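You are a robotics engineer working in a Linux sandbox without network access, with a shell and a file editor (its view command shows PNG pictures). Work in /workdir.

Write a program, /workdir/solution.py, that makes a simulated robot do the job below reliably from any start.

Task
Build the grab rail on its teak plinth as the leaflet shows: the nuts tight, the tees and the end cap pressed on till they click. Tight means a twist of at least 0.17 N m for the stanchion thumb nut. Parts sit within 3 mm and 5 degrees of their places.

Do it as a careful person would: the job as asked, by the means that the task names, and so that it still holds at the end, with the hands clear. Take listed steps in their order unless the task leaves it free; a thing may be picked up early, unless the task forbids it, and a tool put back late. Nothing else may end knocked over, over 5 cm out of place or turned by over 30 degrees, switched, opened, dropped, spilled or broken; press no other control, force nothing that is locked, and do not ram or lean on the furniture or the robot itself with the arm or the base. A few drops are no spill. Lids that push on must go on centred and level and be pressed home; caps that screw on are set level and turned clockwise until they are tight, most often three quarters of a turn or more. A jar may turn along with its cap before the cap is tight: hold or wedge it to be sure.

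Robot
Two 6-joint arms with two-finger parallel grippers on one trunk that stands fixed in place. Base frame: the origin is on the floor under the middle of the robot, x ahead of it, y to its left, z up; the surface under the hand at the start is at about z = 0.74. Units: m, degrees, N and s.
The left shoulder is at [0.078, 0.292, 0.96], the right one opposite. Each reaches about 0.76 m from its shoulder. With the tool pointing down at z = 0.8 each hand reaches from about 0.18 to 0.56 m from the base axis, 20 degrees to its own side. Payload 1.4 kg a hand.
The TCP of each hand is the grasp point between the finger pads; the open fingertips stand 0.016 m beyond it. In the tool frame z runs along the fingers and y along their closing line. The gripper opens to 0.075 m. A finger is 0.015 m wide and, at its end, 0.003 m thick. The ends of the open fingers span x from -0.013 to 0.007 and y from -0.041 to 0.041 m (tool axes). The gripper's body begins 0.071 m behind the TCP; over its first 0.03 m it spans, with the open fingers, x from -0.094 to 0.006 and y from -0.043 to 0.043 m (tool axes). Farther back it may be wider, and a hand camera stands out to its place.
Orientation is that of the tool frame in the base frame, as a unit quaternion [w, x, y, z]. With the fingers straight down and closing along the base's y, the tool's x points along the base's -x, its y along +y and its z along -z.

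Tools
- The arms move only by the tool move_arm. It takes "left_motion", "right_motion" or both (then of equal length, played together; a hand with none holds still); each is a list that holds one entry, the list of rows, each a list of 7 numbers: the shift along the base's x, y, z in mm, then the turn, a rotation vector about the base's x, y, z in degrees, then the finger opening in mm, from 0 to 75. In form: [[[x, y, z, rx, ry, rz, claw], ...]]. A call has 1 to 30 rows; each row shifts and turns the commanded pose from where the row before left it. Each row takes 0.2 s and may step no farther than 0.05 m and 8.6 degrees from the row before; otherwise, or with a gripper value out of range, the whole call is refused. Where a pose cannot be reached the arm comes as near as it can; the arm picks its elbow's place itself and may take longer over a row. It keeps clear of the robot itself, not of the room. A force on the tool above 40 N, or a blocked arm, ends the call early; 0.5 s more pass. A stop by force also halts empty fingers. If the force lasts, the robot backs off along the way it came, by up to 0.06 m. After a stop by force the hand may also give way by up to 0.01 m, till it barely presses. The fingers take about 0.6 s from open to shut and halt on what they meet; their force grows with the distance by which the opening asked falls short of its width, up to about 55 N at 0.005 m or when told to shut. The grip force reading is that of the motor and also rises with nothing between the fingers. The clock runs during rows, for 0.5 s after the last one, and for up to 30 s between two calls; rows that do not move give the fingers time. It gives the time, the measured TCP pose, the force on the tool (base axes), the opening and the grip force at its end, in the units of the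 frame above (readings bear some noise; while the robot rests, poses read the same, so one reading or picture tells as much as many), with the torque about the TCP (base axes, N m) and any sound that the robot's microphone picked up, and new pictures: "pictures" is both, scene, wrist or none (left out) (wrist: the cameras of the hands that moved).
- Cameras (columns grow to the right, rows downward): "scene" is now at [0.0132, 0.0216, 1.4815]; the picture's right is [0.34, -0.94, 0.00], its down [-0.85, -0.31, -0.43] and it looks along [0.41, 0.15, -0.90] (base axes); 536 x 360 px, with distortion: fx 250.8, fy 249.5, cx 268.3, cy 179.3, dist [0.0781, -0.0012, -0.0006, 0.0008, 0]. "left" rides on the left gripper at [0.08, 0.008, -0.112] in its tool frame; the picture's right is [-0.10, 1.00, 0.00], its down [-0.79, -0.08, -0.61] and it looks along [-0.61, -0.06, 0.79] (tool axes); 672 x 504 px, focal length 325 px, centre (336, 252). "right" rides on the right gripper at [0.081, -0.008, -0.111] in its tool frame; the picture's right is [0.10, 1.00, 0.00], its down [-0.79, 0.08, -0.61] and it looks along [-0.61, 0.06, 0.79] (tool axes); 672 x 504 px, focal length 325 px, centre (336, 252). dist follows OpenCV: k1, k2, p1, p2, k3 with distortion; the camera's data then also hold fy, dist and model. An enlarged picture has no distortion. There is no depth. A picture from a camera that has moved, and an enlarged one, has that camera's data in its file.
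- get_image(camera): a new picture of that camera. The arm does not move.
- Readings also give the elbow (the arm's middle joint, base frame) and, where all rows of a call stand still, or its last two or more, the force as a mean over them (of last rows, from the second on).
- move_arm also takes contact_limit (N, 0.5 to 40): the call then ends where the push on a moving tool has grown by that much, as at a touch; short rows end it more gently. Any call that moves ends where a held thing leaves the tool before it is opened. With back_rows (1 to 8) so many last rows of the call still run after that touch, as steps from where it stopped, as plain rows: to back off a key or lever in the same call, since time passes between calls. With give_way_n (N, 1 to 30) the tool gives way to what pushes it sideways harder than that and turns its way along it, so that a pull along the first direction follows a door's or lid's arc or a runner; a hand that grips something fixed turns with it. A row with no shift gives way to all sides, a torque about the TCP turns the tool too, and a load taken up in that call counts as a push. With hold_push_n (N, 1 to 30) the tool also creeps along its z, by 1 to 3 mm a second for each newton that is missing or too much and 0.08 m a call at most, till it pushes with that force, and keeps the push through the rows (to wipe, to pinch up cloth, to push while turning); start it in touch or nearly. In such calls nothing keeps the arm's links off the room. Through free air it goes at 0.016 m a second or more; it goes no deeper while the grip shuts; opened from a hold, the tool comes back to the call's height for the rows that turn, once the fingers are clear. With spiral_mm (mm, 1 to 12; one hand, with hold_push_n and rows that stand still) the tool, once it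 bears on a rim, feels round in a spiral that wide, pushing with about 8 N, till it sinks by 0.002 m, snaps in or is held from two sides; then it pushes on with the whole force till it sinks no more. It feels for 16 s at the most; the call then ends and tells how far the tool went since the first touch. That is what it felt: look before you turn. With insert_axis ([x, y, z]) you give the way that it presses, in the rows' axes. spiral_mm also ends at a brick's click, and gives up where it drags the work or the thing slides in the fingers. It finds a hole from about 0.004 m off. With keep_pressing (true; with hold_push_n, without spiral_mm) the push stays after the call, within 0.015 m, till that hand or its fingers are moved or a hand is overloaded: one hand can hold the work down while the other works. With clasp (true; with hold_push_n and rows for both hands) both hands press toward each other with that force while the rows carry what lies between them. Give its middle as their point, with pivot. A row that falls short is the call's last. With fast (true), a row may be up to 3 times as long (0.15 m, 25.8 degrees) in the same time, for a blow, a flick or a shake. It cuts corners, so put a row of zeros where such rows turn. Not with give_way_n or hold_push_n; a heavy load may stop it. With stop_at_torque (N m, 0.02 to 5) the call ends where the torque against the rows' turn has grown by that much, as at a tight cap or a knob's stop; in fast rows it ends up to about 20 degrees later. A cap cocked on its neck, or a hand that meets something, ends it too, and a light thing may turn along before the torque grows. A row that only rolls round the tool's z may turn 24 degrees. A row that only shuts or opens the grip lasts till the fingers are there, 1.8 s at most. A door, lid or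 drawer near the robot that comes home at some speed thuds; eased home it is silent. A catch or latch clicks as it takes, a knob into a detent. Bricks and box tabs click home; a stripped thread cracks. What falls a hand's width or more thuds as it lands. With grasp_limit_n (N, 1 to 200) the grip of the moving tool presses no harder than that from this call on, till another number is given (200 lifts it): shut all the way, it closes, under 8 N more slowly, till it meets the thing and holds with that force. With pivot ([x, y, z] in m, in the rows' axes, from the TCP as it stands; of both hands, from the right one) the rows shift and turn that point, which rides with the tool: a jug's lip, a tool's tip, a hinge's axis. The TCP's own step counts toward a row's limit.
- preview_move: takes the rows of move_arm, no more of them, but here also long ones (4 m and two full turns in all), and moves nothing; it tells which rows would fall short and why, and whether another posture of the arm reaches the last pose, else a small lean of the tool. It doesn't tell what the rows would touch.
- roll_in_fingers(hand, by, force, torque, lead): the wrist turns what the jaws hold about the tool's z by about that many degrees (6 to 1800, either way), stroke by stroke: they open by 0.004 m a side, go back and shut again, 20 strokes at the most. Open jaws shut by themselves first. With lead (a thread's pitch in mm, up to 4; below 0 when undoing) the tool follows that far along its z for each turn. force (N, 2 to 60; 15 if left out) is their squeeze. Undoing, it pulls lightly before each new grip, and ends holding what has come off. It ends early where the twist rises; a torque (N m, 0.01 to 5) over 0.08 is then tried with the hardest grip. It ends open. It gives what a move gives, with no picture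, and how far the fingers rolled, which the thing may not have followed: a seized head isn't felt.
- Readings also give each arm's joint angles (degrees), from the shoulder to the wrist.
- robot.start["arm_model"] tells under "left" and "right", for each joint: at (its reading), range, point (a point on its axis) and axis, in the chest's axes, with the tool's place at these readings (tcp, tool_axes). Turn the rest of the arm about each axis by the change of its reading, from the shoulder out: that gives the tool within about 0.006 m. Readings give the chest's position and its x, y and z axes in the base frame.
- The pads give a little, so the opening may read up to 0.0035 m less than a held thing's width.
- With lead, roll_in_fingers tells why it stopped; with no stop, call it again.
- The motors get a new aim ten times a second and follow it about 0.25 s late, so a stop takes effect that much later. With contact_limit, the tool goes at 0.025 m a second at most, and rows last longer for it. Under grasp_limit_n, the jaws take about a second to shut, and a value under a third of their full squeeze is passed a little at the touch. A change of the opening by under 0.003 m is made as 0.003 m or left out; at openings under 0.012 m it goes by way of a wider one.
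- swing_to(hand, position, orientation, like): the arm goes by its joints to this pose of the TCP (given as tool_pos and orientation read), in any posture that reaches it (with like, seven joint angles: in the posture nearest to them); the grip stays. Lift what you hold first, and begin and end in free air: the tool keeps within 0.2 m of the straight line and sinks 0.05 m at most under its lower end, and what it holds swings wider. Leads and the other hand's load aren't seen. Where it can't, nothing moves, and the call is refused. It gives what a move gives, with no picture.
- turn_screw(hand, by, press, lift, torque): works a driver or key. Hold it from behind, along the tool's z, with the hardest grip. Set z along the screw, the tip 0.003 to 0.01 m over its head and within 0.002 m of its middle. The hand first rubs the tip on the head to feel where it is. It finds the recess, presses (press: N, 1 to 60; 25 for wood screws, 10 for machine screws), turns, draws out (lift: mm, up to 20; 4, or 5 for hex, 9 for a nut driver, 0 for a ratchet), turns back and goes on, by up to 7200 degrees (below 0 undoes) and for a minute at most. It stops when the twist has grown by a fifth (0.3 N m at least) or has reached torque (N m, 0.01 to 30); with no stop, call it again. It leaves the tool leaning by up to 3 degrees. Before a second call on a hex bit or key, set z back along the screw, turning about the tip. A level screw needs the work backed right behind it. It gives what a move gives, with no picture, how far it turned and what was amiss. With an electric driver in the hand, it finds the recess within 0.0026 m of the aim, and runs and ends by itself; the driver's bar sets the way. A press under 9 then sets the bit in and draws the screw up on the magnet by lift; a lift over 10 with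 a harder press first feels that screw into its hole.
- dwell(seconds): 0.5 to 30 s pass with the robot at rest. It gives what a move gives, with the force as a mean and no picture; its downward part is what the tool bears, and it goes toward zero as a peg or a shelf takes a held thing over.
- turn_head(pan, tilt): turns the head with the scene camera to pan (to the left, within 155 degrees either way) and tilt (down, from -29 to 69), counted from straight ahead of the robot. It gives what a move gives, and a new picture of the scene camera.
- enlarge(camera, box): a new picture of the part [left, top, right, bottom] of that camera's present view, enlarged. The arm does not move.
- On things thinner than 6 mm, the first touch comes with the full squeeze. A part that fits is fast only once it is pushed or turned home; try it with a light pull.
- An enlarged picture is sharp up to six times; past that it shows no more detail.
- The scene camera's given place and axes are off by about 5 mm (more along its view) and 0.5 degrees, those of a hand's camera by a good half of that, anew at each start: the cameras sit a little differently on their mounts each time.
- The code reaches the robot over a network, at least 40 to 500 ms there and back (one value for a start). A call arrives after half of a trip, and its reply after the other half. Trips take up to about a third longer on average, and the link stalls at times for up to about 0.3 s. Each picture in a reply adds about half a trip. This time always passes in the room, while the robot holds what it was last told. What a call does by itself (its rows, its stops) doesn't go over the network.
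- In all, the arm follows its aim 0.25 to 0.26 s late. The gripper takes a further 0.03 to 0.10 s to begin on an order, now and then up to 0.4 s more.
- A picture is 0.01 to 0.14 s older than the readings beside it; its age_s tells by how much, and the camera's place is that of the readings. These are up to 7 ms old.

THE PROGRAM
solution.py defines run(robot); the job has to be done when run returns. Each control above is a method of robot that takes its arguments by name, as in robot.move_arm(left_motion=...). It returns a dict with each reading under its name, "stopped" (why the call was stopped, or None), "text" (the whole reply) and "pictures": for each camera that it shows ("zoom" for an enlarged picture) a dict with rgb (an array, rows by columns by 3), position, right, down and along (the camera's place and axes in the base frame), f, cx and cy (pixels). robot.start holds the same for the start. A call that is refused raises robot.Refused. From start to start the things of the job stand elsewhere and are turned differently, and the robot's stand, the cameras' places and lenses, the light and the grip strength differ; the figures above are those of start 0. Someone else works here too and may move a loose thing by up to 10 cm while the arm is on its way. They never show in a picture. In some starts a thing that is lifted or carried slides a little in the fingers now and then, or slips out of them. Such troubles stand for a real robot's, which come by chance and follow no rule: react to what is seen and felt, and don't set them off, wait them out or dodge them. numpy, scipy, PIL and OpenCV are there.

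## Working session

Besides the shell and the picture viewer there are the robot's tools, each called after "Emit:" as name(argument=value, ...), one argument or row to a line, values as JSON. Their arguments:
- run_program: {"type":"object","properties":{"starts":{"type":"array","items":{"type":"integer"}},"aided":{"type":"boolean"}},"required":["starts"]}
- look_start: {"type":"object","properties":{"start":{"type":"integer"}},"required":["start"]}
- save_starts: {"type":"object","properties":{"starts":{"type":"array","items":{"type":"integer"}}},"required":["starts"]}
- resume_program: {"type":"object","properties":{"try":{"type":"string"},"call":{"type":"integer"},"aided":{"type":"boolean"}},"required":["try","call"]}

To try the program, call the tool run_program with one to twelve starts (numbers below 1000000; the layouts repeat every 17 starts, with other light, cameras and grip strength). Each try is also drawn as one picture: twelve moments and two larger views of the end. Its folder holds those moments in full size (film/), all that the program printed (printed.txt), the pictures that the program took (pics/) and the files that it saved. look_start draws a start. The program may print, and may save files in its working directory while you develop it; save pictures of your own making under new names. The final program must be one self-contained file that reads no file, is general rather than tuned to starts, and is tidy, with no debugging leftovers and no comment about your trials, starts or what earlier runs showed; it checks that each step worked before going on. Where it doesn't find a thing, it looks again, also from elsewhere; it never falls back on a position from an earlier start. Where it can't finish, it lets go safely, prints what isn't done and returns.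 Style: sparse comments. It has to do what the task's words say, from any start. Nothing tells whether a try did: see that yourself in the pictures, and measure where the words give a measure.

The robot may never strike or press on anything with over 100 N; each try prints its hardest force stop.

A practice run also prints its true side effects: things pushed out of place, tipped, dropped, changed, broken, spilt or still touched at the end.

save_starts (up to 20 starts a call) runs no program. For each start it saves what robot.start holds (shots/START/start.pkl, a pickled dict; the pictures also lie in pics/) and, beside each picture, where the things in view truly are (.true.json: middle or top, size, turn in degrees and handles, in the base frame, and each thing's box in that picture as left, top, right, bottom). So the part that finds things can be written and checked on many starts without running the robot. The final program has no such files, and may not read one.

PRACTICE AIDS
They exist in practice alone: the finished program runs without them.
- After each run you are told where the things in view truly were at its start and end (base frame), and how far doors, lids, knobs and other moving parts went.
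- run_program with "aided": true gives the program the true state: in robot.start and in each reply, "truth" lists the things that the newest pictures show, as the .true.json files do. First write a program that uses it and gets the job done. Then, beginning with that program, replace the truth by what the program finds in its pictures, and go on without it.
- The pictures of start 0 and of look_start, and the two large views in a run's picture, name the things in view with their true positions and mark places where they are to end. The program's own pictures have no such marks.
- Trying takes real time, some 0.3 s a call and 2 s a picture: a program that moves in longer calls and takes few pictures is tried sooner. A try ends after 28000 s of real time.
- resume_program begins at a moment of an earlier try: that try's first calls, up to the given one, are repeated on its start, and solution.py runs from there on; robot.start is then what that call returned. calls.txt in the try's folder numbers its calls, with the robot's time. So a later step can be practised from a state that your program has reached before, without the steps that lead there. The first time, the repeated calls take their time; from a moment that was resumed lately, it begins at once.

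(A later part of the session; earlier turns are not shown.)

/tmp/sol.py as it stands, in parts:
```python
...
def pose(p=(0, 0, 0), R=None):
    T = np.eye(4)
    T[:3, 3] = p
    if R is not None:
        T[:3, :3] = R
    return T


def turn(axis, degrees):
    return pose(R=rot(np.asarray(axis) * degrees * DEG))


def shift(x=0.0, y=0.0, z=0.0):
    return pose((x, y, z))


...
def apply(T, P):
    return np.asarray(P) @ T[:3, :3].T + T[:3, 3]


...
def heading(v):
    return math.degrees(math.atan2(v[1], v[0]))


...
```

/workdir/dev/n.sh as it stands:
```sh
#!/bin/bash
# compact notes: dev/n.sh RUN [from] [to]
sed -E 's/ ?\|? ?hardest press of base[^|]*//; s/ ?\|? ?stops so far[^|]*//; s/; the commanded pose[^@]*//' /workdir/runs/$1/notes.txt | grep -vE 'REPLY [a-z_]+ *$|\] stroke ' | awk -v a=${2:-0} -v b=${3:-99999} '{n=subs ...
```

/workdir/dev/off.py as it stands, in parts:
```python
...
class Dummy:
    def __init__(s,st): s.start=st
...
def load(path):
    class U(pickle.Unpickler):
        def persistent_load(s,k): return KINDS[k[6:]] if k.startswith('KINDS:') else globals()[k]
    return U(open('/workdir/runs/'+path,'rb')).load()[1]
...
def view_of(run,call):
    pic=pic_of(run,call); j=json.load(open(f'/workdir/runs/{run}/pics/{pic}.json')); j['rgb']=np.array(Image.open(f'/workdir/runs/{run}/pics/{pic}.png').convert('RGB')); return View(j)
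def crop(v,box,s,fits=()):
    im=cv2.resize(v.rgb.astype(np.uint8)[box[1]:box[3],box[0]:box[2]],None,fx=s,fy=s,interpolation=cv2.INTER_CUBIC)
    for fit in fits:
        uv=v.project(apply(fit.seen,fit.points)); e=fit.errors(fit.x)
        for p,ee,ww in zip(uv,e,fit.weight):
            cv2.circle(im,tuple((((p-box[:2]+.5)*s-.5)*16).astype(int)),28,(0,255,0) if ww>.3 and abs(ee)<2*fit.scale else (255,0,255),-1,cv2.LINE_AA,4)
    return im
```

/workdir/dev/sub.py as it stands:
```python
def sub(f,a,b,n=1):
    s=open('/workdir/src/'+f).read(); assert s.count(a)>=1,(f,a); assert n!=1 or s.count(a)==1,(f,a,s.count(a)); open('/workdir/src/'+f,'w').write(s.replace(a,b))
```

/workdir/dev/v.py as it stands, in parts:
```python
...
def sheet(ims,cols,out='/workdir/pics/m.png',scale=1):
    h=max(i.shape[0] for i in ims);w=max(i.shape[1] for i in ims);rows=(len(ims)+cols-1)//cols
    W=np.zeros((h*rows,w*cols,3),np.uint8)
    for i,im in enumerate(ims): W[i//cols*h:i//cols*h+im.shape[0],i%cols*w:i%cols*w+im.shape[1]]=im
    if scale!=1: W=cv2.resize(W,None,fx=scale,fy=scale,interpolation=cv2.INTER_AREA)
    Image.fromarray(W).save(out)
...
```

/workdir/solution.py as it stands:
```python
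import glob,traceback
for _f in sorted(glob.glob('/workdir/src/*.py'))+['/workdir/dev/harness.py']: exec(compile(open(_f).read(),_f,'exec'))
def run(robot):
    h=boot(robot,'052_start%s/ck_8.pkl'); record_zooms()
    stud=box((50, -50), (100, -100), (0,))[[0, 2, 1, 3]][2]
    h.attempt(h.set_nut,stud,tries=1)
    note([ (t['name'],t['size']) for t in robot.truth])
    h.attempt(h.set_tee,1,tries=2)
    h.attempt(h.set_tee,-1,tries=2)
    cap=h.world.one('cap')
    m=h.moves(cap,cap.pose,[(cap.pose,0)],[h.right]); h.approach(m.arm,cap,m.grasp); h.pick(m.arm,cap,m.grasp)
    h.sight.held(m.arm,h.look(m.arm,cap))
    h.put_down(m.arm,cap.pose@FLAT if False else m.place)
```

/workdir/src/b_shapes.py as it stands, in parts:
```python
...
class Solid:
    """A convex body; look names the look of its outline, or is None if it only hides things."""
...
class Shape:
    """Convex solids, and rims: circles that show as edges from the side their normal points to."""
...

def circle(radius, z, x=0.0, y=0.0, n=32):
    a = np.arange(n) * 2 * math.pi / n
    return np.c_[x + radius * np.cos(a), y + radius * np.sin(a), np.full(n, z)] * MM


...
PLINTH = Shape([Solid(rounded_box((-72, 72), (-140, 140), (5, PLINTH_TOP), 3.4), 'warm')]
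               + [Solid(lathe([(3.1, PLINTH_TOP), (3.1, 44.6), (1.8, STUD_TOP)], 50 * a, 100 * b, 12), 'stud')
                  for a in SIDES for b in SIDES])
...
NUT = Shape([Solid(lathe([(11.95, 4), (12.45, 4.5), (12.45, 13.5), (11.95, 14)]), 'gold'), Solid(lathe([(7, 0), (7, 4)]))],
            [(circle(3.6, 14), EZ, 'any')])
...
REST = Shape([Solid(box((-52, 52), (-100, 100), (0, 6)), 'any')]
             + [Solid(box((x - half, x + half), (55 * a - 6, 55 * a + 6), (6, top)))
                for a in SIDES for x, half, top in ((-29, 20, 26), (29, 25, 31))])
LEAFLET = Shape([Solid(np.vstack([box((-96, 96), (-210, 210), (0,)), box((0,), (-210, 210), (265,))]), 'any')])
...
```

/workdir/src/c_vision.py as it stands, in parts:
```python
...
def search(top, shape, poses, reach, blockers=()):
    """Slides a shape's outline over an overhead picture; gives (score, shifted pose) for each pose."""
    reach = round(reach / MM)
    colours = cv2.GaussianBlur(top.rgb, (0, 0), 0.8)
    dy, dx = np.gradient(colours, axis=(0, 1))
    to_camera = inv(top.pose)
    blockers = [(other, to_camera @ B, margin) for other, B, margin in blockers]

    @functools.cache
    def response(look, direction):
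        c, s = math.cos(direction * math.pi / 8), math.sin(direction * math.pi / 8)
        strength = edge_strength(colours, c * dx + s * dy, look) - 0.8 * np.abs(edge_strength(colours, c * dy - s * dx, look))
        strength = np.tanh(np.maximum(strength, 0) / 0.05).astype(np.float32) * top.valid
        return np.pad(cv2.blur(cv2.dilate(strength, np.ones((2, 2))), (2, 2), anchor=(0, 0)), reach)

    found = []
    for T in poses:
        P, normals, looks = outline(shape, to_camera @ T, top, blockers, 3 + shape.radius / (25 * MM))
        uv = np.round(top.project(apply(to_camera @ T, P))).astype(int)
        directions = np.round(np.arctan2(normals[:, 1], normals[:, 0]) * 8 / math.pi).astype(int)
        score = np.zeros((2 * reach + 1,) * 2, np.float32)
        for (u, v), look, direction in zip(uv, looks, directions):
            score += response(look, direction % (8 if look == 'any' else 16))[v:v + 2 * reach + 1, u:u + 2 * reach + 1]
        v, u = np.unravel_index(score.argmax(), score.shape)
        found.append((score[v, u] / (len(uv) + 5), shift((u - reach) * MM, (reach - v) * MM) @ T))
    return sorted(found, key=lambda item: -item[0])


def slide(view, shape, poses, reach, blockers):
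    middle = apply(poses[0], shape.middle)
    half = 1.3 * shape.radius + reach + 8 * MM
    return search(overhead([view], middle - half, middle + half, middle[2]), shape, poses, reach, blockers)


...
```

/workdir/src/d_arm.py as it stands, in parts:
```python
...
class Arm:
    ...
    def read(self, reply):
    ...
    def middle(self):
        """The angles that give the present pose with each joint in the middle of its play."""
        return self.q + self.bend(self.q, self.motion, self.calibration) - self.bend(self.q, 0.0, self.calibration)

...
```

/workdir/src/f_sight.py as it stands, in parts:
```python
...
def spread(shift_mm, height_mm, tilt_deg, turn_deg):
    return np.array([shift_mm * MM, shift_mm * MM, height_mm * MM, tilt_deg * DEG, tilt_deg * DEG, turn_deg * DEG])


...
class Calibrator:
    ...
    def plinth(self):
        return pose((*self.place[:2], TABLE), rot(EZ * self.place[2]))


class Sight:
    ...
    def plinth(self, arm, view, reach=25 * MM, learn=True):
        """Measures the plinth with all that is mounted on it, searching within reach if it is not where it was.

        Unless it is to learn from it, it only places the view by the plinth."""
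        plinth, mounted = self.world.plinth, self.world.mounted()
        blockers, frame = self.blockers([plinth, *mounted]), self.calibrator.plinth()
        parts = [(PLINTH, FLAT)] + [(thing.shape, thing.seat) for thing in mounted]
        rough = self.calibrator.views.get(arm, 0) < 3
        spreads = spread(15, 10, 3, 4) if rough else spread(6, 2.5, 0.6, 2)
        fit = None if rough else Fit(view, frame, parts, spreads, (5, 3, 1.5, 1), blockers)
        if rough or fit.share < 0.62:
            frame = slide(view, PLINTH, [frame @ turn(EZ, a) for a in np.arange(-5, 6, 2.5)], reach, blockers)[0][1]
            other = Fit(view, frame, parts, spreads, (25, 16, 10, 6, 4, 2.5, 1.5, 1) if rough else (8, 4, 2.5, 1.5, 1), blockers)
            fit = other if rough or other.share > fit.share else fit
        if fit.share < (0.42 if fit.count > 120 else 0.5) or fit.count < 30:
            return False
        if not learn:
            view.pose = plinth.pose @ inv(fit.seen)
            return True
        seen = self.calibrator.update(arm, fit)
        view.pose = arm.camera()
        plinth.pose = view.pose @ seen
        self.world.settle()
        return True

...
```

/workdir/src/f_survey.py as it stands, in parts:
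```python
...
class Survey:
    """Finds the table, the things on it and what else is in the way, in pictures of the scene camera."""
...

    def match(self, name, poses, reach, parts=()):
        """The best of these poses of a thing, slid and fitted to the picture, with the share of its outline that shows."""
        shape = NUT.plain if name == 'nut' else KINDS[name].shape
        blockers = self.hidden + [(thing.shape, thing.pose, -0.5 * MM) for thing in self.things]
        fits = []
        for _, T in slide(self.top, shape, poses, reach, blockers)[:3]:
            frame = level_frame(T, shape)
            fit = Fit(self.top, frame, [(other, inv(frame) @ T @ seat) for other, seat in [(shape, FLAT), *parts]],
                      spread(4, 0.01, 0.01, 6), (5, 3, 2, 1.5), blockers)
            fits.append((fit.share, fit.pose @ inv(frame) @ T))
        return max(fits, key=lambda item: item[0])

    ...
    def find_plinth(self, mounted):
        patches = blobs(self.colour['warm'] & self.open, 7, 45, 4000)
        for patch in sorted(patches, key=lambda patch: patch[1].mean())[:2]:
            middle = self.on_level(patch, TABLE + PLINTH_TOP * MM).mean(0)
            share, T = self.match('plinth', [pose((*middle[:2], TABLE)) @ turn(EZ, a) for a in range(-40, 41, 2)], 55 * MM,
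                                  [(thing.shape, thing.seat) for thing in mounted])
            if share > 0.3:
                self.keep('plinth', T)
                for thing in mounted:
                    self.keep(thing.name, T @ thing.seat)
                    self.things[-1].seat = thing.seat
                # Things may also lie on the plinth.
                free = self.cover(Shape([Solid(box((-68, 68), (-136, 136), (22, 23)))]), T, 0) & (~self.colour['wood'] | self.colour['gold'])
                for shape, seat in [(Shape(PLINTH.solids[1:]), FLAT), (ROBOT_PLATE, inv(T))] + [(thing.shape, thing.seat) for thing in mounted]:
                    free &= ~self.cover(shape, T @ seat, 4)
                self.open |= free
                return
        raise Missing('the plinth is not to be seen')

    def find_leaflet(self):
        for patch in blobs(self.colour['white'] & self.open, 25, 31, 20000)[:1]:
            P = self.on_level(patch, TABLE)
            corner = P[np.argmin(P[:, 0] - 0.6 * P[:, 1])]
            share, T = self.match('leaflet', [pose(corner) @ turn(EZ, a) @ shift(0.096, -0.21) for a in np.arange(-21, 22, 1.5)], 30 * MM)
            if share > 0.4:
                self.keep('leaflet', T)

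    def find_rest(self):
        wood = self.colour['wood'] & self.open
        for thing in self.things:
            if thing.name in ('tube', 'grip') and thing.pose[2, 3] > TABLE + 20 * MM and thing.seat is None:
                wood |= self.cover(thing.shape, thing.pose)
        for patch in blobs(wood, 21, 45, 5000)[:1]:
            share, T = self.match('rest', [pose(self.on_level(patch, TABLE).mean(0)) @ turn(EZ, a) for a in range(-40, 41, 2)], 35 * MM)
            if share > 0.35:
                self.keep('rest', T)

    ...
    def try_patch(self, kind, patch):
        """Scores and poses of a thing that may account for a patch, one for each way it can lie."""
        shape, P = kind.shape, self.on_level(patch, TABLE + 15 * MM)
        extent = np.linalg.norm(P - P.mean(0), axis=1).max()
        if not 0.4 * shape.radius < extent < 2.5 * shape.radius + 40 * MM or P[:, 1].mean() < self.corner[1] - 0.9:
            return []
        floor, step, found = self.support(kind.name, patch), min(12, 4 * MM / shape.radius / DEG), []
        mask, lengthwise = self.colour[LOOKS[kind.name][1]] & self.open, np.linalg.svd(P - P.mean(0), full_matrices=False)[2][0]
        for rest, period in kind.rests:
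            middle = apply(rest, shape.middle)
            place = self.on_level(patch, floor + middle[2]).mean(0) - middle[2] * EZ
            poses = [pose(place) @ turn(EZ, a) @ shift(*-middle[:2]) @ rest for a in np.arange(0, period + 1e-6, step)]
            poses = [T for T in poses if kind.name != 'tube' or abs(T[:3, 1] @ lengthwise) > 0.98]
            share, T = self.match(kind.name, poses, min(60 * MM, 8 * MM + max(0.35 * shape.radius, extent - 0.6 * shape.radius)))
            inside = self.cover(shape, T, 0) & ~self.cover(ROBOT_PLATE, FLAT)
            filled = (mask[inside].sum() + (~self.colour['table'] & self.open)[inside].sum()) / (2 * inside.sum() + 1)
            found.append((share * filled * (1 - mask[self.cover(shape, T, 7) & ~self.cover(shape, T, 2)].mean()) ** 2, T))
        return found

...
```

Emit:
resume_program(
  try="052_start7",
  call=262,
  aided=true,
)

```text
start 7: the program crashed; ended at 540 s after 29 calls; force stops 0; side effects: none; picture: runs/054_start7/film.png
truly, at the start (base frame, m): teak plinth middle [0.429, 0.027, 0.763], turned -97.0 degrees; stanchion pad middle [0.453, 0.221, 0.744], turned -91.0 degrees; rail stanchion middle [0.41, 0.319, 0.773], turned 124.0 degrees; stanchion pad middle [0.528, -0.174, 0.744], turned -98.0 degrees; rail stanchion middle [0.438, -0.248, 0.773], turned -89.0 degrees; leather grip middle [0.622, 0.028, 0.769], turned 179.0 degrees; grab rail tube middle [0.564, 0.037, 0.764], turned 179.0 degrees; tee fitting middle [0.531, 0.332, 0.755], turned -27.0 degrees; tee fitting middle [0.584, -0.27, 0.755], turned -152.0 degrees; stanchion thumb nut middle [0.596, 0.245, 0.747], turned 30.0 degrees; stanchion thumb nut middle [0.646, 0.255, 0.747], turned 72.0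 degrees; stanchion thumb nut middle [0.759, -0.186, 0.747], turned 155.0 degrees; stanchion thumb nut middle [0.458, -0.302, 0.747], turned 110.0 degrees; rail end cap middle [0.654, -0.191, 0.753], turned -56.0 degrees; teal vinyl pleat middle [0.39, -0.418, 0.756], turned 0.0 degrees; blue vinyl bolster middle [0.475, -0.418, 0.759], turned 0.0 degrees
truly, at the end (base frame, m): teak plinth middle [0.429, 0.027, 0.763], turned -97.0 degrees; stanchion pad middle [0.44, 0.126, 0.767], turned -97.0 degrees; rail stanchion middle [0.441, 0.125, 0.804], turned 83.0 degrees; stanchion pad middle [0.417, -0.072, 0.767], turned -97.0 degrees; rail stanchion middle [0.416, -0.072, 0.804], turned -97.0 degrees; leather grip middle [0.622, 0.028, 0.769], turned 179.0 degrees; grab rail tube middle [0.564, 0.037, 0.764], turned 179.0 degrees; tee fitting middle [0.531, 0.332, 0.755], turned -27.0 degrees; tee fitting middle [0.584, -0.27, 0.755], turned -152.0 degrees; stanchion thumb nut middle [0.391, 0.132, 0.782], turned -87.0 degrees; stanchion thumb nut middle [0.49, 0.12, 0.782], turned 35.0 degrees; stanchion thumb nut middle [0.467, -0.078, 0.788], turned 25.0 degrees; rail end cap middle [0.654, -0.191, 0.753], turned -56.0 degrees; tube rest middle [0.593, 0.028, 0.755], turned -91.0 degrees; blue vinyl bolster middle [0.475, -0.418, 0.759], turned 0.0 degrees; teal vinyl pleat middle [0.39, -0.418, 0.756], turned 0.0 degrees
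Traceback (most recent call last):
  File "solution.py", line 7, in run
    note([ (t['name'],t['size']) for t in robot.truth])
                                          ^^^^^^^^^^^
TypeError: 'function' object is not iterable
```

```bash
cd /workdir; W=200 dev/n.sh 054_start7 | grep -v CHECKP; grep -E 'TRUTH' runs/054_start7/all.txt | cut -c1-100; cat runs/054_start7/printed.txt | tail
```

```text
[271 522s] pick nut [ 0.1  0.6 -1.2] [1.7 0.7 1.2] [  4.2  48.5  88.7  43.3  89.8 -44.3]
[279 530s] line_up 0 [-3.2 -1.1  5.7] [-0.1 -1.6 -0. ]
[282 532s] line_up 1 [-2.9 -1.3  6.1] [ 0.2 -0.8  0.3]
[285 535s] line_up 2 [-0.2  0.   6.4] [ 0.2 -0.2 -0. ]
[287 537s] ENTRY nut 5.0 0.9 [4.6 1.9 3.1]
[291 540s] LEFT nut [-0.2  0.6  1.6 -0.6  0.1  0. ]
[276 527s]    TRUTH right nut rel [ 2.9  1.4 -2.9] plinth [-7.5  1.9  2.6] yaw -36
[279 530s]    TRUTH right nut rel [ 2.2  1.6 -1.7] plinth [-6.6  1.1  2.6] yaw -36
[282 532s]    TRUTH right nut rel [ 2.4  1.4 -2.3] plinth [-6.4  1.2  2.5] yaw -36
[285 535s]    TRUTH right nut rel [ 2.1  1.4 -1.9] plinth [-6.3  1.1  2.6] yaw -36
[287 537s]    TRUTH right nut rel [ 1.5  0.7 -1.5] plinth [-5.8  1.2  2.2] yaw -36
Traceback (most recent call last):
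  File "solution.py", line 7, in run
    note([ (t['name'],t['size']) for t in robot.truth])
                                          ^^^^^^^^^^^
TypeError: 'function' object is not iterable
```

```bash
cd /workdir && sed -i 's/in robot.truth/in h.robot.truth/' solution.py
```

```text
(no output)
```

Emit:
resume_program(
  try="052_start7",
  call=262,
  aided=true,
)

```text
start 7: the program crashed; ended at 537 s after 26 calls; force stops 0; side effects: none; picture: runs/055_start7/film.png
truly, at the start (base frame, m): teak plinth middle [0.429, 0.027, 0.763], turned -97.0 degrees; stanchion pad middle [0.453, 0.221, 0.744], turned -91.0 degrees; rail stanchion middle [0.41, 0.319, 0.773], turned 124.0 degrees; stanchion pad middle [0.528, -0.174, 0.744], turned -98.0 degrees; rail stanchion middle [0.438, -0.248, 0.773], turned -89.0 degrees; leather grip middle [0.622, 0.028, 0.769], turned 179.0 degrees; grab rail tube middle [0.564, 0.037, 0.764], turned 179.0 degrees; tee fitting middle [0.531, 0.332, 0.755], turned -27.0 degrees; tee fitting middle [0.584, -0.27, 0.755], turned -152.0 degrees; stanchion thumb nut middle [0.596, 0.245, 0.747], turned 30.0 degrees; stanchion thumb nut middle [0.646, 0.255, 0.747], turned 72.0 degrees; stanchion thumb nut middle [0.759, -0.186, 0.747], turned 155.0 degrees; stanchion thumb nut middle [0.458, -0.302, 0.747], turned 110.0 degrees; rail end cap middle [0.654, -0.191, 0.753], turned -56.0 degrees; teal vinyl pleat middle [0.39, -0.418, 0.756], turned 0.0 degrees; blue vinyl bolster middle [0.475, -0.418, 0.759], turned 0.0 degrees
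truly, at the end (base frame, m): teak plinth middle [0.429, 0.027, 0.763], turned -97.0 degrees; stanchion pad middle [0.44, 0.126, 0.767], turned -97.0 degrees; rail stanchion middle [0.441, 0.125, 0.804], turned 83.0 degrees; stanchion pad middle [0.416, -0.072, 0.767], turned -97.0 degrees; rail stanchion middle [0.416, -0.072, 0.804], turned -97.0 degrees; leather grip middle [0.622, 0.028, 0.769], turned 179.0 degrees; grab rail tube middle [0.564, 0.037, 0.764], turned 179.0 degrees; tee fitting middle [0.531, 0.332, 0.755], turned -27.0 degrees; tee fitting middle [0.584, -0.27, 0.755], turned -152.0 degrees; stanchion thumb nut middle [0.391, 0.132, 0.782], turned -87.0 degrees; stanchion thumb nut middle [0.49, 0.12, 0.782], turned 34.0 degrees; stanchion thumb nut middle [0.759, -0.186, 0.747], turned 155.0 degrees; stanchion thumb nut middle [0.466, -0.078, 0.788], turned 84.0 degrees; rail end cap middle [0.654, -0.191, 0.753], turned -56.0 degrees; tube rest middle [0.593, 0.028, 0.755], turned -91.0 degrees; blue vinyl bolster middle [0.475, -0.418, 0.759], turned 0.0 degrees
Traceback (most recent call last):
  File "solution.py", line 7, in run
    note([ (t['name'],t['size']) for t in h.robot.truth])
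    ~~~~^^^^^^^^^^^^^^^^^^^^^^^^^^^^^^^^^^^^^^^^^^^^^^^^^
  File "/workdir/dev/harness.py", line 25, in note
    for f in (ALL,) if a[0].startswith('   ') else (ALL,LOG): print(f'[{SPY.n} {SPY.t:.0f}s]',*a,file=f,flush=True)
                       ^^^^^^^^^^^^^^^
AttributeError: 'list' object has no attribute 'startswith'
```

```bash
cd /workdir; W=200 dev/n.sh 055_start7 | grep -v CHECKP; grep -E 'TRUTH' runs/055_start7/all.txt | cut -c1-100; cat runs/055_start7/printed.txt | tail
```

```text
[271 522s] pick nut [0.1 0.6 0.4] [-1.4 -0.4  1.7] [  2.5  44.4  94.2  38.   85.7 -46. ]
[279 529s] line_up 0 [-1.9 -3.8  6.2] [ 0.8 -0.9  0.4]
[282 531s] line_up 1 [-0.2 -1.1  3.3] [ 0.6 -0.1  0.3]
[284 533s] ENTRY nut 5.0 1.3 [6.  1.5 2.7]
[288 536s] LEFT nut [ 0.2 -0.4  1.3  0.1 -0.4  0. ]
[276 526s]    TRUTH right nut rel [ 1.4 -0.1 -2.1] plinth [-4.4  0.7  1.8] yaw 25
[279 529s]    TRUTH right nut rel [ 2.4 -0.1 -1.4] plinth [-5.8  1.8  1.9] yaw 24
[282 531s]    TRUTH right nut rel [ 1.4 -0.6 -1.3] plinth [-6.   1.3  2.5] yaw 24
[284 533s]    TRUTH right nut rel [ 2.1 -0.7 -1.3] plinth [-5.9  2.   2.3] yaw 24
  File "<frozen runpy>", line 88, in _run_code
  File "solution.py", line 7, in run
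    note([ (t['name'],t['size']) for t in h.robot.truth])
    ~~~~^^^^^^^^^^^^^^^^^^^^^^^^^^^^^^^^^^^^^^^^^^^^^^^^^
  File "/workdir/dev/harness.py", line 25, in note
    for f in (ALL,) if a[0].startswith('   ') else (ALL,LOG): print(f'[{SPY.n} {SPY.t:.0f}s]',*a,file=f,flush=True)
                       ^^^^^^^^^^^^^^^
AttributeError: 'list' object has no attribute 'startswith'
```

```bash
cd /workdir && sed -i "s/note(\[ (t/note('sizes',[ (t/" solution.py
```

```text
(no output)
```

Emit:
resume_program(
  try="052_start7",
  call=262,
  aided=true,
)

```text
start 7: the program crashed; ended at 599 s after 64 calls; force stops 0; side effects: none; picture: runs/056_start7/film.png
truly, at the start (base frame, m): teak plinth middle [0.429, 0.027, 0.763], turned -97.0 degrees; stanchion pad middle [0.453, 0.221, 0.744], turned -91.0 degrees; rail stanchion middle [0.41, 0.319, 0.773], turned 124.0 degrees; stanchion pad middle [0.528, -0.174, 0.744], turned -98.0 degrees; rail stanchion middle [0.438, -0.248, 0.773], turned -89.0 degrees; leather grip middle [0.622, 0.028, 0.769], turned 179.0 degrees; grab rail tube middle [0.564, 0.037, 0.764], turned 179.0 degrees; tee fitting middle [0.531, 0.332, 0.755], turned -27.0 degrees; tee fitting middle [0.584, -0.27, 0.755], turned -152.0 degrees; stanchion thumb nut middle [0.596, 0.245, 0.747], turned 30.0 degrees; stanchion thumb nut middle [0.646, 0.255, 0.747], turned 72.0 degrees; stanchion thumb nut middle [0.759, -0.186, 0.747], turned 155.0 degrees; stanchion thumb nut middle [0.458, -0.302, 0.747], turned 110.0 degrees; rail end cap middle [0.654, -0.191, 0.753], turned -56.0 degrees; teal vinyl pleat middle [0.39, -0.418, 0.756], turned 0.0 degrees; blue vinyl bolster middle [0.475, -0.418, 0.759],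 turned 0.0 degrees
truly, at the end (base frame, m): teak plinth middle [0.429, 0.027, 0.763], turned -97.0 degrees; stanchion pad middle [0.44, 0.126, 0.767], turned -97.0 degrees; rail stanchion middle [0.441, 0.125, 0.804], turned 83.0 degrees; stanchion pad middle [0.416, -0.072, 0.767], turned -97.0 degrees; rail stanchion middle [0.416, -0.072, 0.804], turned -97.0 degrees; leather grip middle [0.622, 0.028, 0.769], turned 179.0 degrees; grab rail tube middle [0.564, 0.037, 0.764], turned 179.0 degrees; tee fitting middle [0.529, 0.283, 0.755], turned 152.0 degrees; tee fitting middle [0.584, -0.27, 0.755], turned -152.0 degrees; stanchion thumb nut middle [0.391, 0.132, 0.782], turned -87.0 degrees; stanchion thumb nut middle [0.49, 0.12, 0.782], turned 34.0 degrees; stanchion thumb nut middle [0.759, -0.186, 0.747], turned 155.0 degrees; stanchion thumb nut middle [0.467, -0.078, 0.788], turned 24.0 degrees; rail end cap middle [0.654, -0.191, 0.753], turned -56.0 degrees; teal vinyl pleat middle [0.39, -0.418, 0.756], turned 0.0 degrees; blue vinyl bolster middle [0.475, -0.418, 0.759], turned 0.0 degrees
Traceback (most recent call last):
  File "solution.py", line 8, in run
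    h.attempt(h.set_tee,1,tries=2)
    ~~~~~~~~~^^^^^^^^^^^^^^^^^^^^^
  File "/workdir/src/h_work.py", line 30, in attempt
    self.recover()
    ~~~~~~~~~~~~^^
  File "/workdir/src/k_rail.py", line 283, in recover
    super().recover()
    ~~~~~~~~~~~~~~~^^
  File "/workdir/src/h_work.py", line 49, in recover
    self.survey()
    ~~~~~~~~~~~^^
  File "/workdir/src/h_work.py", line 12, in survey
    found = Survey(*scene_views(self.robot, pan, TILES), world)
  File "/workdir/src/f_survey.py", line 51, in __init__
    self.find_plinth(world.mounted())
    ~~~~~~~~~~~~~~~~^^^^^^^^^^^^^^^^^
  File "/workdir/src/f_survey.py", line 151, in find_plinth
    raise Missing('the plinth is not to be seen')
<run_path>.Missing: the plinth is not to be seen
```

```bash
cd /workdir; W=400 dev/n.sh 056_start7 | grep -v CHECKP; grep -E 'TRUTH' runs/056_start7/all.txt | cut -c1-100; cat runs/056_start7/printed.txt | tail
```

```text
[271 521s] pick nut [ 0.4  0.6 -0.1] [ 1.  -0.1  1.2] [  4.   48.2  88.9  43.1  89.4 -44.7]
[279 529s] line_up 0 [-3.4 -0.9  5.4] [-0.4 -1.3 -0. ]
[282 532s] line_up 1 [-1.1 -0.5  6.4] [-0.2 -0.7  0.2]
[284 534s] ENTRY nut 5.0 0.1 [ 2.4 -0.4  2.7]
[288 536s] LEFT nut [ 0.4  0.3  0.4 -0.9 -0.7  0. ]
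[288 536s] sizes [('teak plinth', [0.28, 0.144, 0.046]), ('stanchion pad', [0.042, 0.132, 0.008]), ('rail stanchion', [0.038, 0.128, 0.066]), ('stanchion pad', [0.042, 0.132, 0.008]), ('rail stanchion', [0.038, 0.128, 0.066]), ('leather grip', [0.032, 0.032, 0.152]), ('grab rail tube', [0.029, 0.029, 0.285]), ('tee fitting', [0.04, 0.03, 0.05]), ('stanchion thumb nut', [0.025, 0.025, 0.014]), ('st
[297 557s] pick tee [ 2.1 -0.2  0.9] [-5.   1.   2.3] [  12.1   49.1   99.3   19.8  118.8 -110.5]
[298 559s] pick again [ 0.4 -1.1  0.5] [-1.5 -1.7  3.1]
[311 585s] pick tee [1.4 2.1 3.4] [0.7 0.8 1.6] [-4.8 56.2 66.5 49.5 93.5 30.1]
[312 587s] pick again [0.4 0.2 2.2] [-3.3 -1.3  0.3]
[315 592s] REPLY move_arm heard: thud | stopped in row 6 (left hand): the held thing left the tool
[315 592s] TROUBLE set_tee Stopped stopped in row 6 (left hand): the held thing left the tool@ set_tee>bring>travel>follow>play 
[326 598s] TROUBLE set_tee Missing the plinth is not to be seen @ recover>recover>survey>__init__>find_plinth 
[276 526s]    TRUTH right nut rel [ 2.8  0.8 -2.9] plinth [-7.7  2.1  2.7] yaw -35
[279 529s]    TRUTH right nut rel [ 2.1  0.8 -1.9] plinth [-6.3  1.4  2.4] yaw -36
[282 532s]    TRUTH right nut rel [ 2.4  1.  -2.1] plinth [-6.7  1.2  2.7] yaw -36
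[284 534s]    TRUTH right nut rel [ 1.9  0.3 -2.5] plinth [-6.9  1.8  2.7] yaw -36
    self.survey()
    ~~~~~~~~~~~^^
  File "/workdir/src/h_work.py", line 12, in survey
    found = Survey(*scene_views(self.robot, pan, TILES), world)
  File "/workdir/src/f_survey.py", line 51, in __init__
    self.find_plinth(world.mounted())
    ~~~~~~~~~~~~~~~~^^^^^^^^^^^^^^^^^
  File "/workdir/src/f_survey.py", line 151, in find_plinth
    raise Missing('the plinth is not to be seen')
<run_path>.Missing: the plinth is not to be seen
```

```bash
cd /workdir && tail -14 runs/056_start7/calls.txt | cut -c1-120; grep -E '^\[32[0-9]' runs/056_start7/all.txt | cut -c1-150; cat > dev/sv2.py <<'EOF'
exec(open('/workdir/dev/off.py').read())
def survey_of(run,last_call,ck):
    h=load(ck); 
    for t in h.world.things: t.kind=KINDS[t.name]; t.shape=t.kind.shape
    for a in h.arms: a.q=PARK.copy(); a.load=None; a.claw=75
    whole=view_of(run,last_call-6); views=[view_of(run,c) for c in range(last_call-5,last_call+1)]
    s=Survey.__new__(Survey)
    try: s.__init__(whole,views,h.world)
    except Failed as e: print('FAILED',e)
    return h,s
if __name__=='__main__':
    h,s=survey_of(sys.argv[1],int(sys.argv[2]),sys.argv[3])
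    top=s.top.rgb.clip(0,255).astype(np.uint8)
    m=np.zeros_like(top); m[s.colour['warm']]=(200,90,0); m[s.colour['gold']]=(255,255,0); m[s.colour['wood']&~s.colour['warm']]=(120,60,60); m[s.colour['table']]=(0,120,0); m[s.colour['grey']]=(150,150,150); m[~s.open]//=2
    print([(t.name,(t.middle/MM).round()) for t in s.things])
    sheet([top,m],2)
EOF
python3 dev/sv2.py 056_start7 326 056_start7/ck_z288.pkl
```

```text
313 588.6 s move_arm
314 589.6 s move_arm
315 592.0 s move_arm
316 592.8 s swing_to
317 593.8 s move_arm
318 594.6 s move_arm
319 597.4 s move_arm
320 598.5 s turn_head
321 598.6 s enlarge
322 598.7 s enlarge
323 598.8 s enlarge
324 598.9 s enlarge
325 599.0 s enlarge
326 599.1 s enlarge
[326 598s]    fit plinth share 0.24 n 157 [-0.9  1.1  0. ] [ 0.  -0.   0.6]
[326 598s]    fit plinth share 0.22 n 144 [-1.4  1.7  0. ] [ 0. -0. -1.]
[326 598s]    fit plinth share 0.20 n 129 [-1.4 -2.  -0. ] [-0.  -0.  -0.8]
[326 598s]    fit plinth share 0.11 n 70 [-0.9 -1.7  0. ] [ 0.  -0.  -0.9]
[326 598s]    fit plinth share 0.13 n 82 [ 0.7 -1.7  0. ] [-0.  -0.  -0.8]
[326 598s]    fit plinth share 0.09 n 57 [ 0.5  1.3 -0. ] [-0.   0.  -0.5]
[326 598s] TROUBLE set_tee Missing the plinth is not to be seen @ recover>recover>survey>__init__>find_plinth 
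FAILED the plinth is not to be seen
[]
```

View /workdir/pics/m.png

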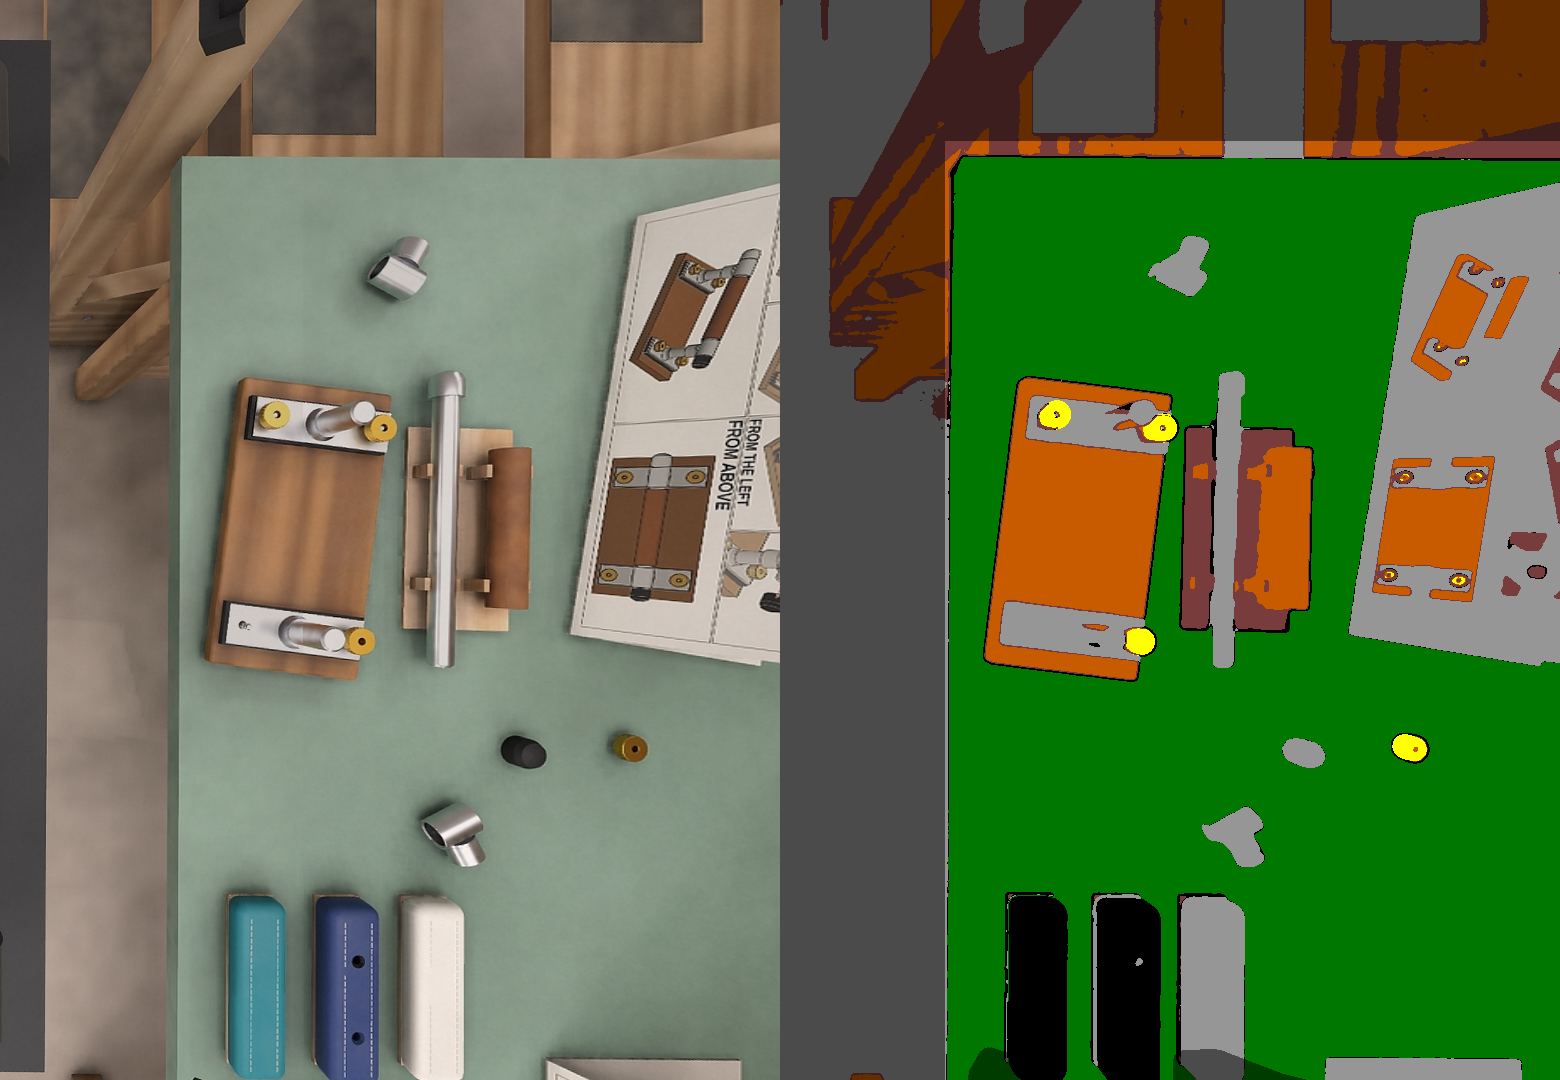

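```bash
cd /workdir && python3 - <<'EOF'
__name__='x'
import sys
exec(open('/workdir/dev/sv2.py').read())
F=[]
_F=Fit
class Fit(_F):
    def __init__(s,*a,**k): super().__init__(*a,**k); F.append(s)
h,s=survey_of('056_start7',326,'056_start7/ck_z288.pkl')
sheet([crop(s.top,np.array([170,340,450,720]),2,[f]) for f in F[:3]],3)
for f in F: print(f.share,f.pose[:3,3],heading(f.pose[:3,0]))
print(h.world.plinth.pose)
EOF
```

```text
FAILED the plinth is not to be seen
0.239492993632888 [0.44 0.04 0.77] 0.5942157844013941
0.2193128412538477 [0.43 0.01 0.77] -1.0491028262256958
0.19758509283042328 [ 0.43 -0.    0.77] -0.8368957031570539
0.10656379652850398 [0.59 0.02 0.77] -0.9262784296410443
0.1267134348850304 [0.67 0.06 0.77] -0.79188983755303
0.08761550067280975 [0.67 0.06 0.77] -0.4764455769686276
[[ 0.99  0.1  -0.    0.42]
 [-0.1   0.99 -0.    0.03]
 [ 0.    0.    1.    0.74]
 [ 0.    0.    0.    1.  ]]
```

View /workdir/pics/m.png

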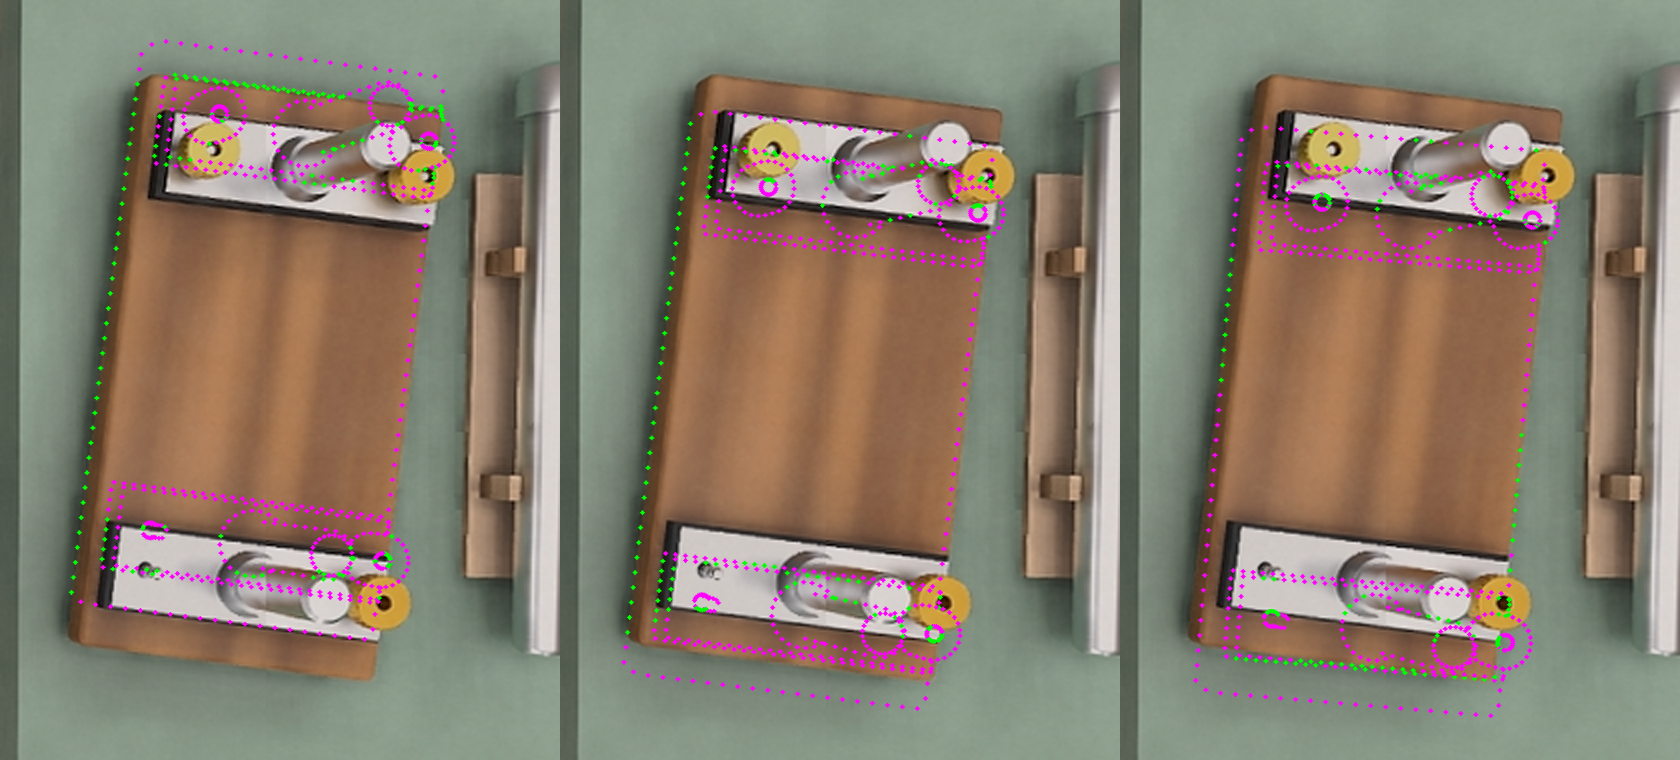

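```bash
cd /workdir && cat dev/t_survey.py; python3 - <<'EOF'
exec(open('/workdir/dev/sub.py').read())
sub('b_shapes.py',"""def circle(radius""","""def assembled(parts):
    return Shape([Solid(apply(T, solid.points), solid.look) for shape, T in parts for solid in shape.solids],
                 [(apply(T, points), T[:3, :3] @ normal, look) for shape, T in parts for points, normal, look in shape.rims])


def circle(radius""")
sub('c_vision.py',"""    reach = round(reach / MM)
""","""    reach, play = round(reach / MM), 2 + 2 * (shape.radius > 0.1)
""")
sub('c_vision.py',"cv2.dilate(strength, np.ones((2, 2)))","cv2.dilate(strength, np.ones((play, play)))")
sub('f_survey.py','''    def match(self, name, poses, reach, parts=()):
        """The best of these poses of a thing, slid and fitted to the picture, with the share of its outline that shows."""
        shape = NUT.plain if name == 'nut' else KINDS[name].shape
''','''    def match(self, shape, poses, reach):
        """The best of these poses of a shape, slid and fitted to the picture, with the share of its outline that shows."""
''')
sub('f_survey.py','''            fit = Fit(self.top, frame, [(other, inv(frame) @ T @ seat) for other, seat in [(shape, FLAT), *parts]],
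                      spread(4, 0.01, 0.01, 6), (5, 3, 2, 1.5), blockers)
            fits.append((fit.share, fit.pose @ inv(frame) @ T))
''','''            fit = Fit(self.top, frame, [(shape, inv(frame) @ T)], spread(4, 4, 0.01, 6), (5, 3, 2, 1.5), blockers)
            ray = fit.pose[:3, 3] - self.eye
            fits.append((fit.share, shift(*ray * (frame - fit.pose)[2, 3] / ray[2]) @ fit.pose @ inv(frame) @ T))
''')
sub('f_survey.py','''            share, T = self.match('plinth', [pose((*middle[:2], TABLE)) @ turn(EZ, a) for a in range(-40, 41, 2)], 55 * MM,
                                  [(thing.shape, thing.seat) for thing in mounted])
''','''            share, T = self.match(assembled([(PLINTH, FLAT)] + [(thing.shape, thing.seat) for thing in mounted]),
                                  [pose((*middle[:2], TABLE)) @ turn(EZ, a) for a in range(-40, 41, 2)], 55 * MM)
            note('   part', 'plinth %.2f' % share)
''')
sub('f_survey.py',"self.match('leaflet',","self.match(LEAFLET,")
sub('f_survey.py',"self.match('rest',","self.match(REST,")
sub('f_survey.py',"""            share, T = self.match(kind.name, poses, min(60 * MM, 8 * MM + max(0.35 * shape.radius, extent - 0.6 * shape.radius)))
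""","""            reach = min(60 * MM, 8 * MM + max(0.35 * shape.radius, extent - 0.6 * shape.radius))
            share, T = self.match(NUT.plain if shape is NUT else shape, poses, reach)
""")
sub('f_sight.py',"frame = slide(view, PLINTH, [frame","frame = slide(view, assembled(parts), [frame")
EOF
python3 - <<'EOF'
__name__='x'
import sys
exec(open('/workdir/dev/sv2.py').read())
def note(*a): print(*a)
t=time.time()
h,s=survey_of('056_start7',326,'056_start7/ck_z288.pkl')
print([(t.name,(t.middle/MM).round()) for t in s.things],time.time()-t)
EOF
```

```text
exec(open('/workdir/dev/sv.py').read())
LOGS=[]; import os
def note(*a): LOGS.append(a[1:])
ims=[]
for s in [int(x) for x in sys.argv[1:]] or SET:
    d=data(s); h=Hands(Dummy(d['start'])); LOGS.clear()
    for a,q in zip(h.arms,d['q']): a.q=q
    t0=time.time(); S=Survey(View(d['scene']),[View(t) for t in d['tiles']],h.world); o=f'{s} {time.time()-t0:.0f}s corner {(S.corner*1e3).round()} '
    n=0; os.makedirs('/workdir/worlds',exist_ok=True); pickle.dump(([(t.name,t.pose) for t in S.things],S.corner,[c.points for c in S.clutter]),open(f'/workdir/worlds/{s%17}.pkl','wb'))
    for t in d['truth']:
        if t['name'] in NAMES:
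            c=[x for x in S.things if x.name==NAMES[t['name']]]; n+=1
            if not c: o+=' NO '+t['name']; continue
            x=min(c,key=lambda x:norm(x.middle-t['centre'])); e=(x.middle-t['centre'])/MM; T=truth_pose(t)
            per=resting(x.kind,x.pose)[1]; ang=wrap(heading(x.pose[:3,1])-heading(T[:3,1]),per) if per else 0
            if norm(e[:2])>4 or abs(e[2])>3 or abs(ang)>4: o+=f' {x.name} {e.round()} {ang:.0f}'
    print(o,'n',len(S.things),n,'clutter',len(S.clutter)); print('    ',' '.join(f'{n[:3]}:'+','.join('%.2f'%v for v in l[:2]) for n,l in LOGS))
    im=S.top.rgb.clip(0,255).astype(np.uint8).copy()
    for sh,T,col in [(x.shape,x.pose,(255,0,255)) for x in S.things]+[(c,FLAT,(255,255,0)) for c in S.clutter]:
        cv2.drawContours(im,cv2.findContours(S.cover(sh,T,0).astype(np.uint8),0,1)[0],-1,col,2)
    ims.append(np.rot90(im))
sheet(ims,5,scale=.3)
   part plinth 0.87
   part tube [np.float64(0.61), np.float64(0.06)]
   part head [np.float64(0.2598666487068966), np.float64(0.04925219217936198)]
   part grip [np.float64(0.37)]
   part nut [np.float64(0.59)]
   part tee [np.float64(0.65), np.float64(0.6), np.float64(0.29), np.float64(0.27), np.float64(0.18), np.float64(0.15), np.float64(0.14), np.float64(0.14), np.float64(0.07), np.float64(0.06)]
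   part cap [np.float64(0.71)]
[('plinth', array([434.,  22., 766.])), ('pad', array([422., -78., 767.])), ('pad', array([447., 121., 767.])), ('stanchion', array([447., 121., 804.])), ('stanchion', array([422., -78., 804.])), ('nut', array([471., -84., 788.])), ('nut', array([397., 127., 782.])), ('nut', array([496., 114., 782.])), ('leaflet', array([847., 106., 872.])), ('tube', array([573.,  31., 763.])), ('grip', array([632.,  20., 769.])), ('rest', array([603.,  20., 756.])), ('nut', array([ 770., -198.,  747.])), ('tee', array([ 591., -282.,  755.])), ('tee', array([536., 280., 755.])), ('cap', array([ 663., -202.,  753.]))] 4.950110673904419
```

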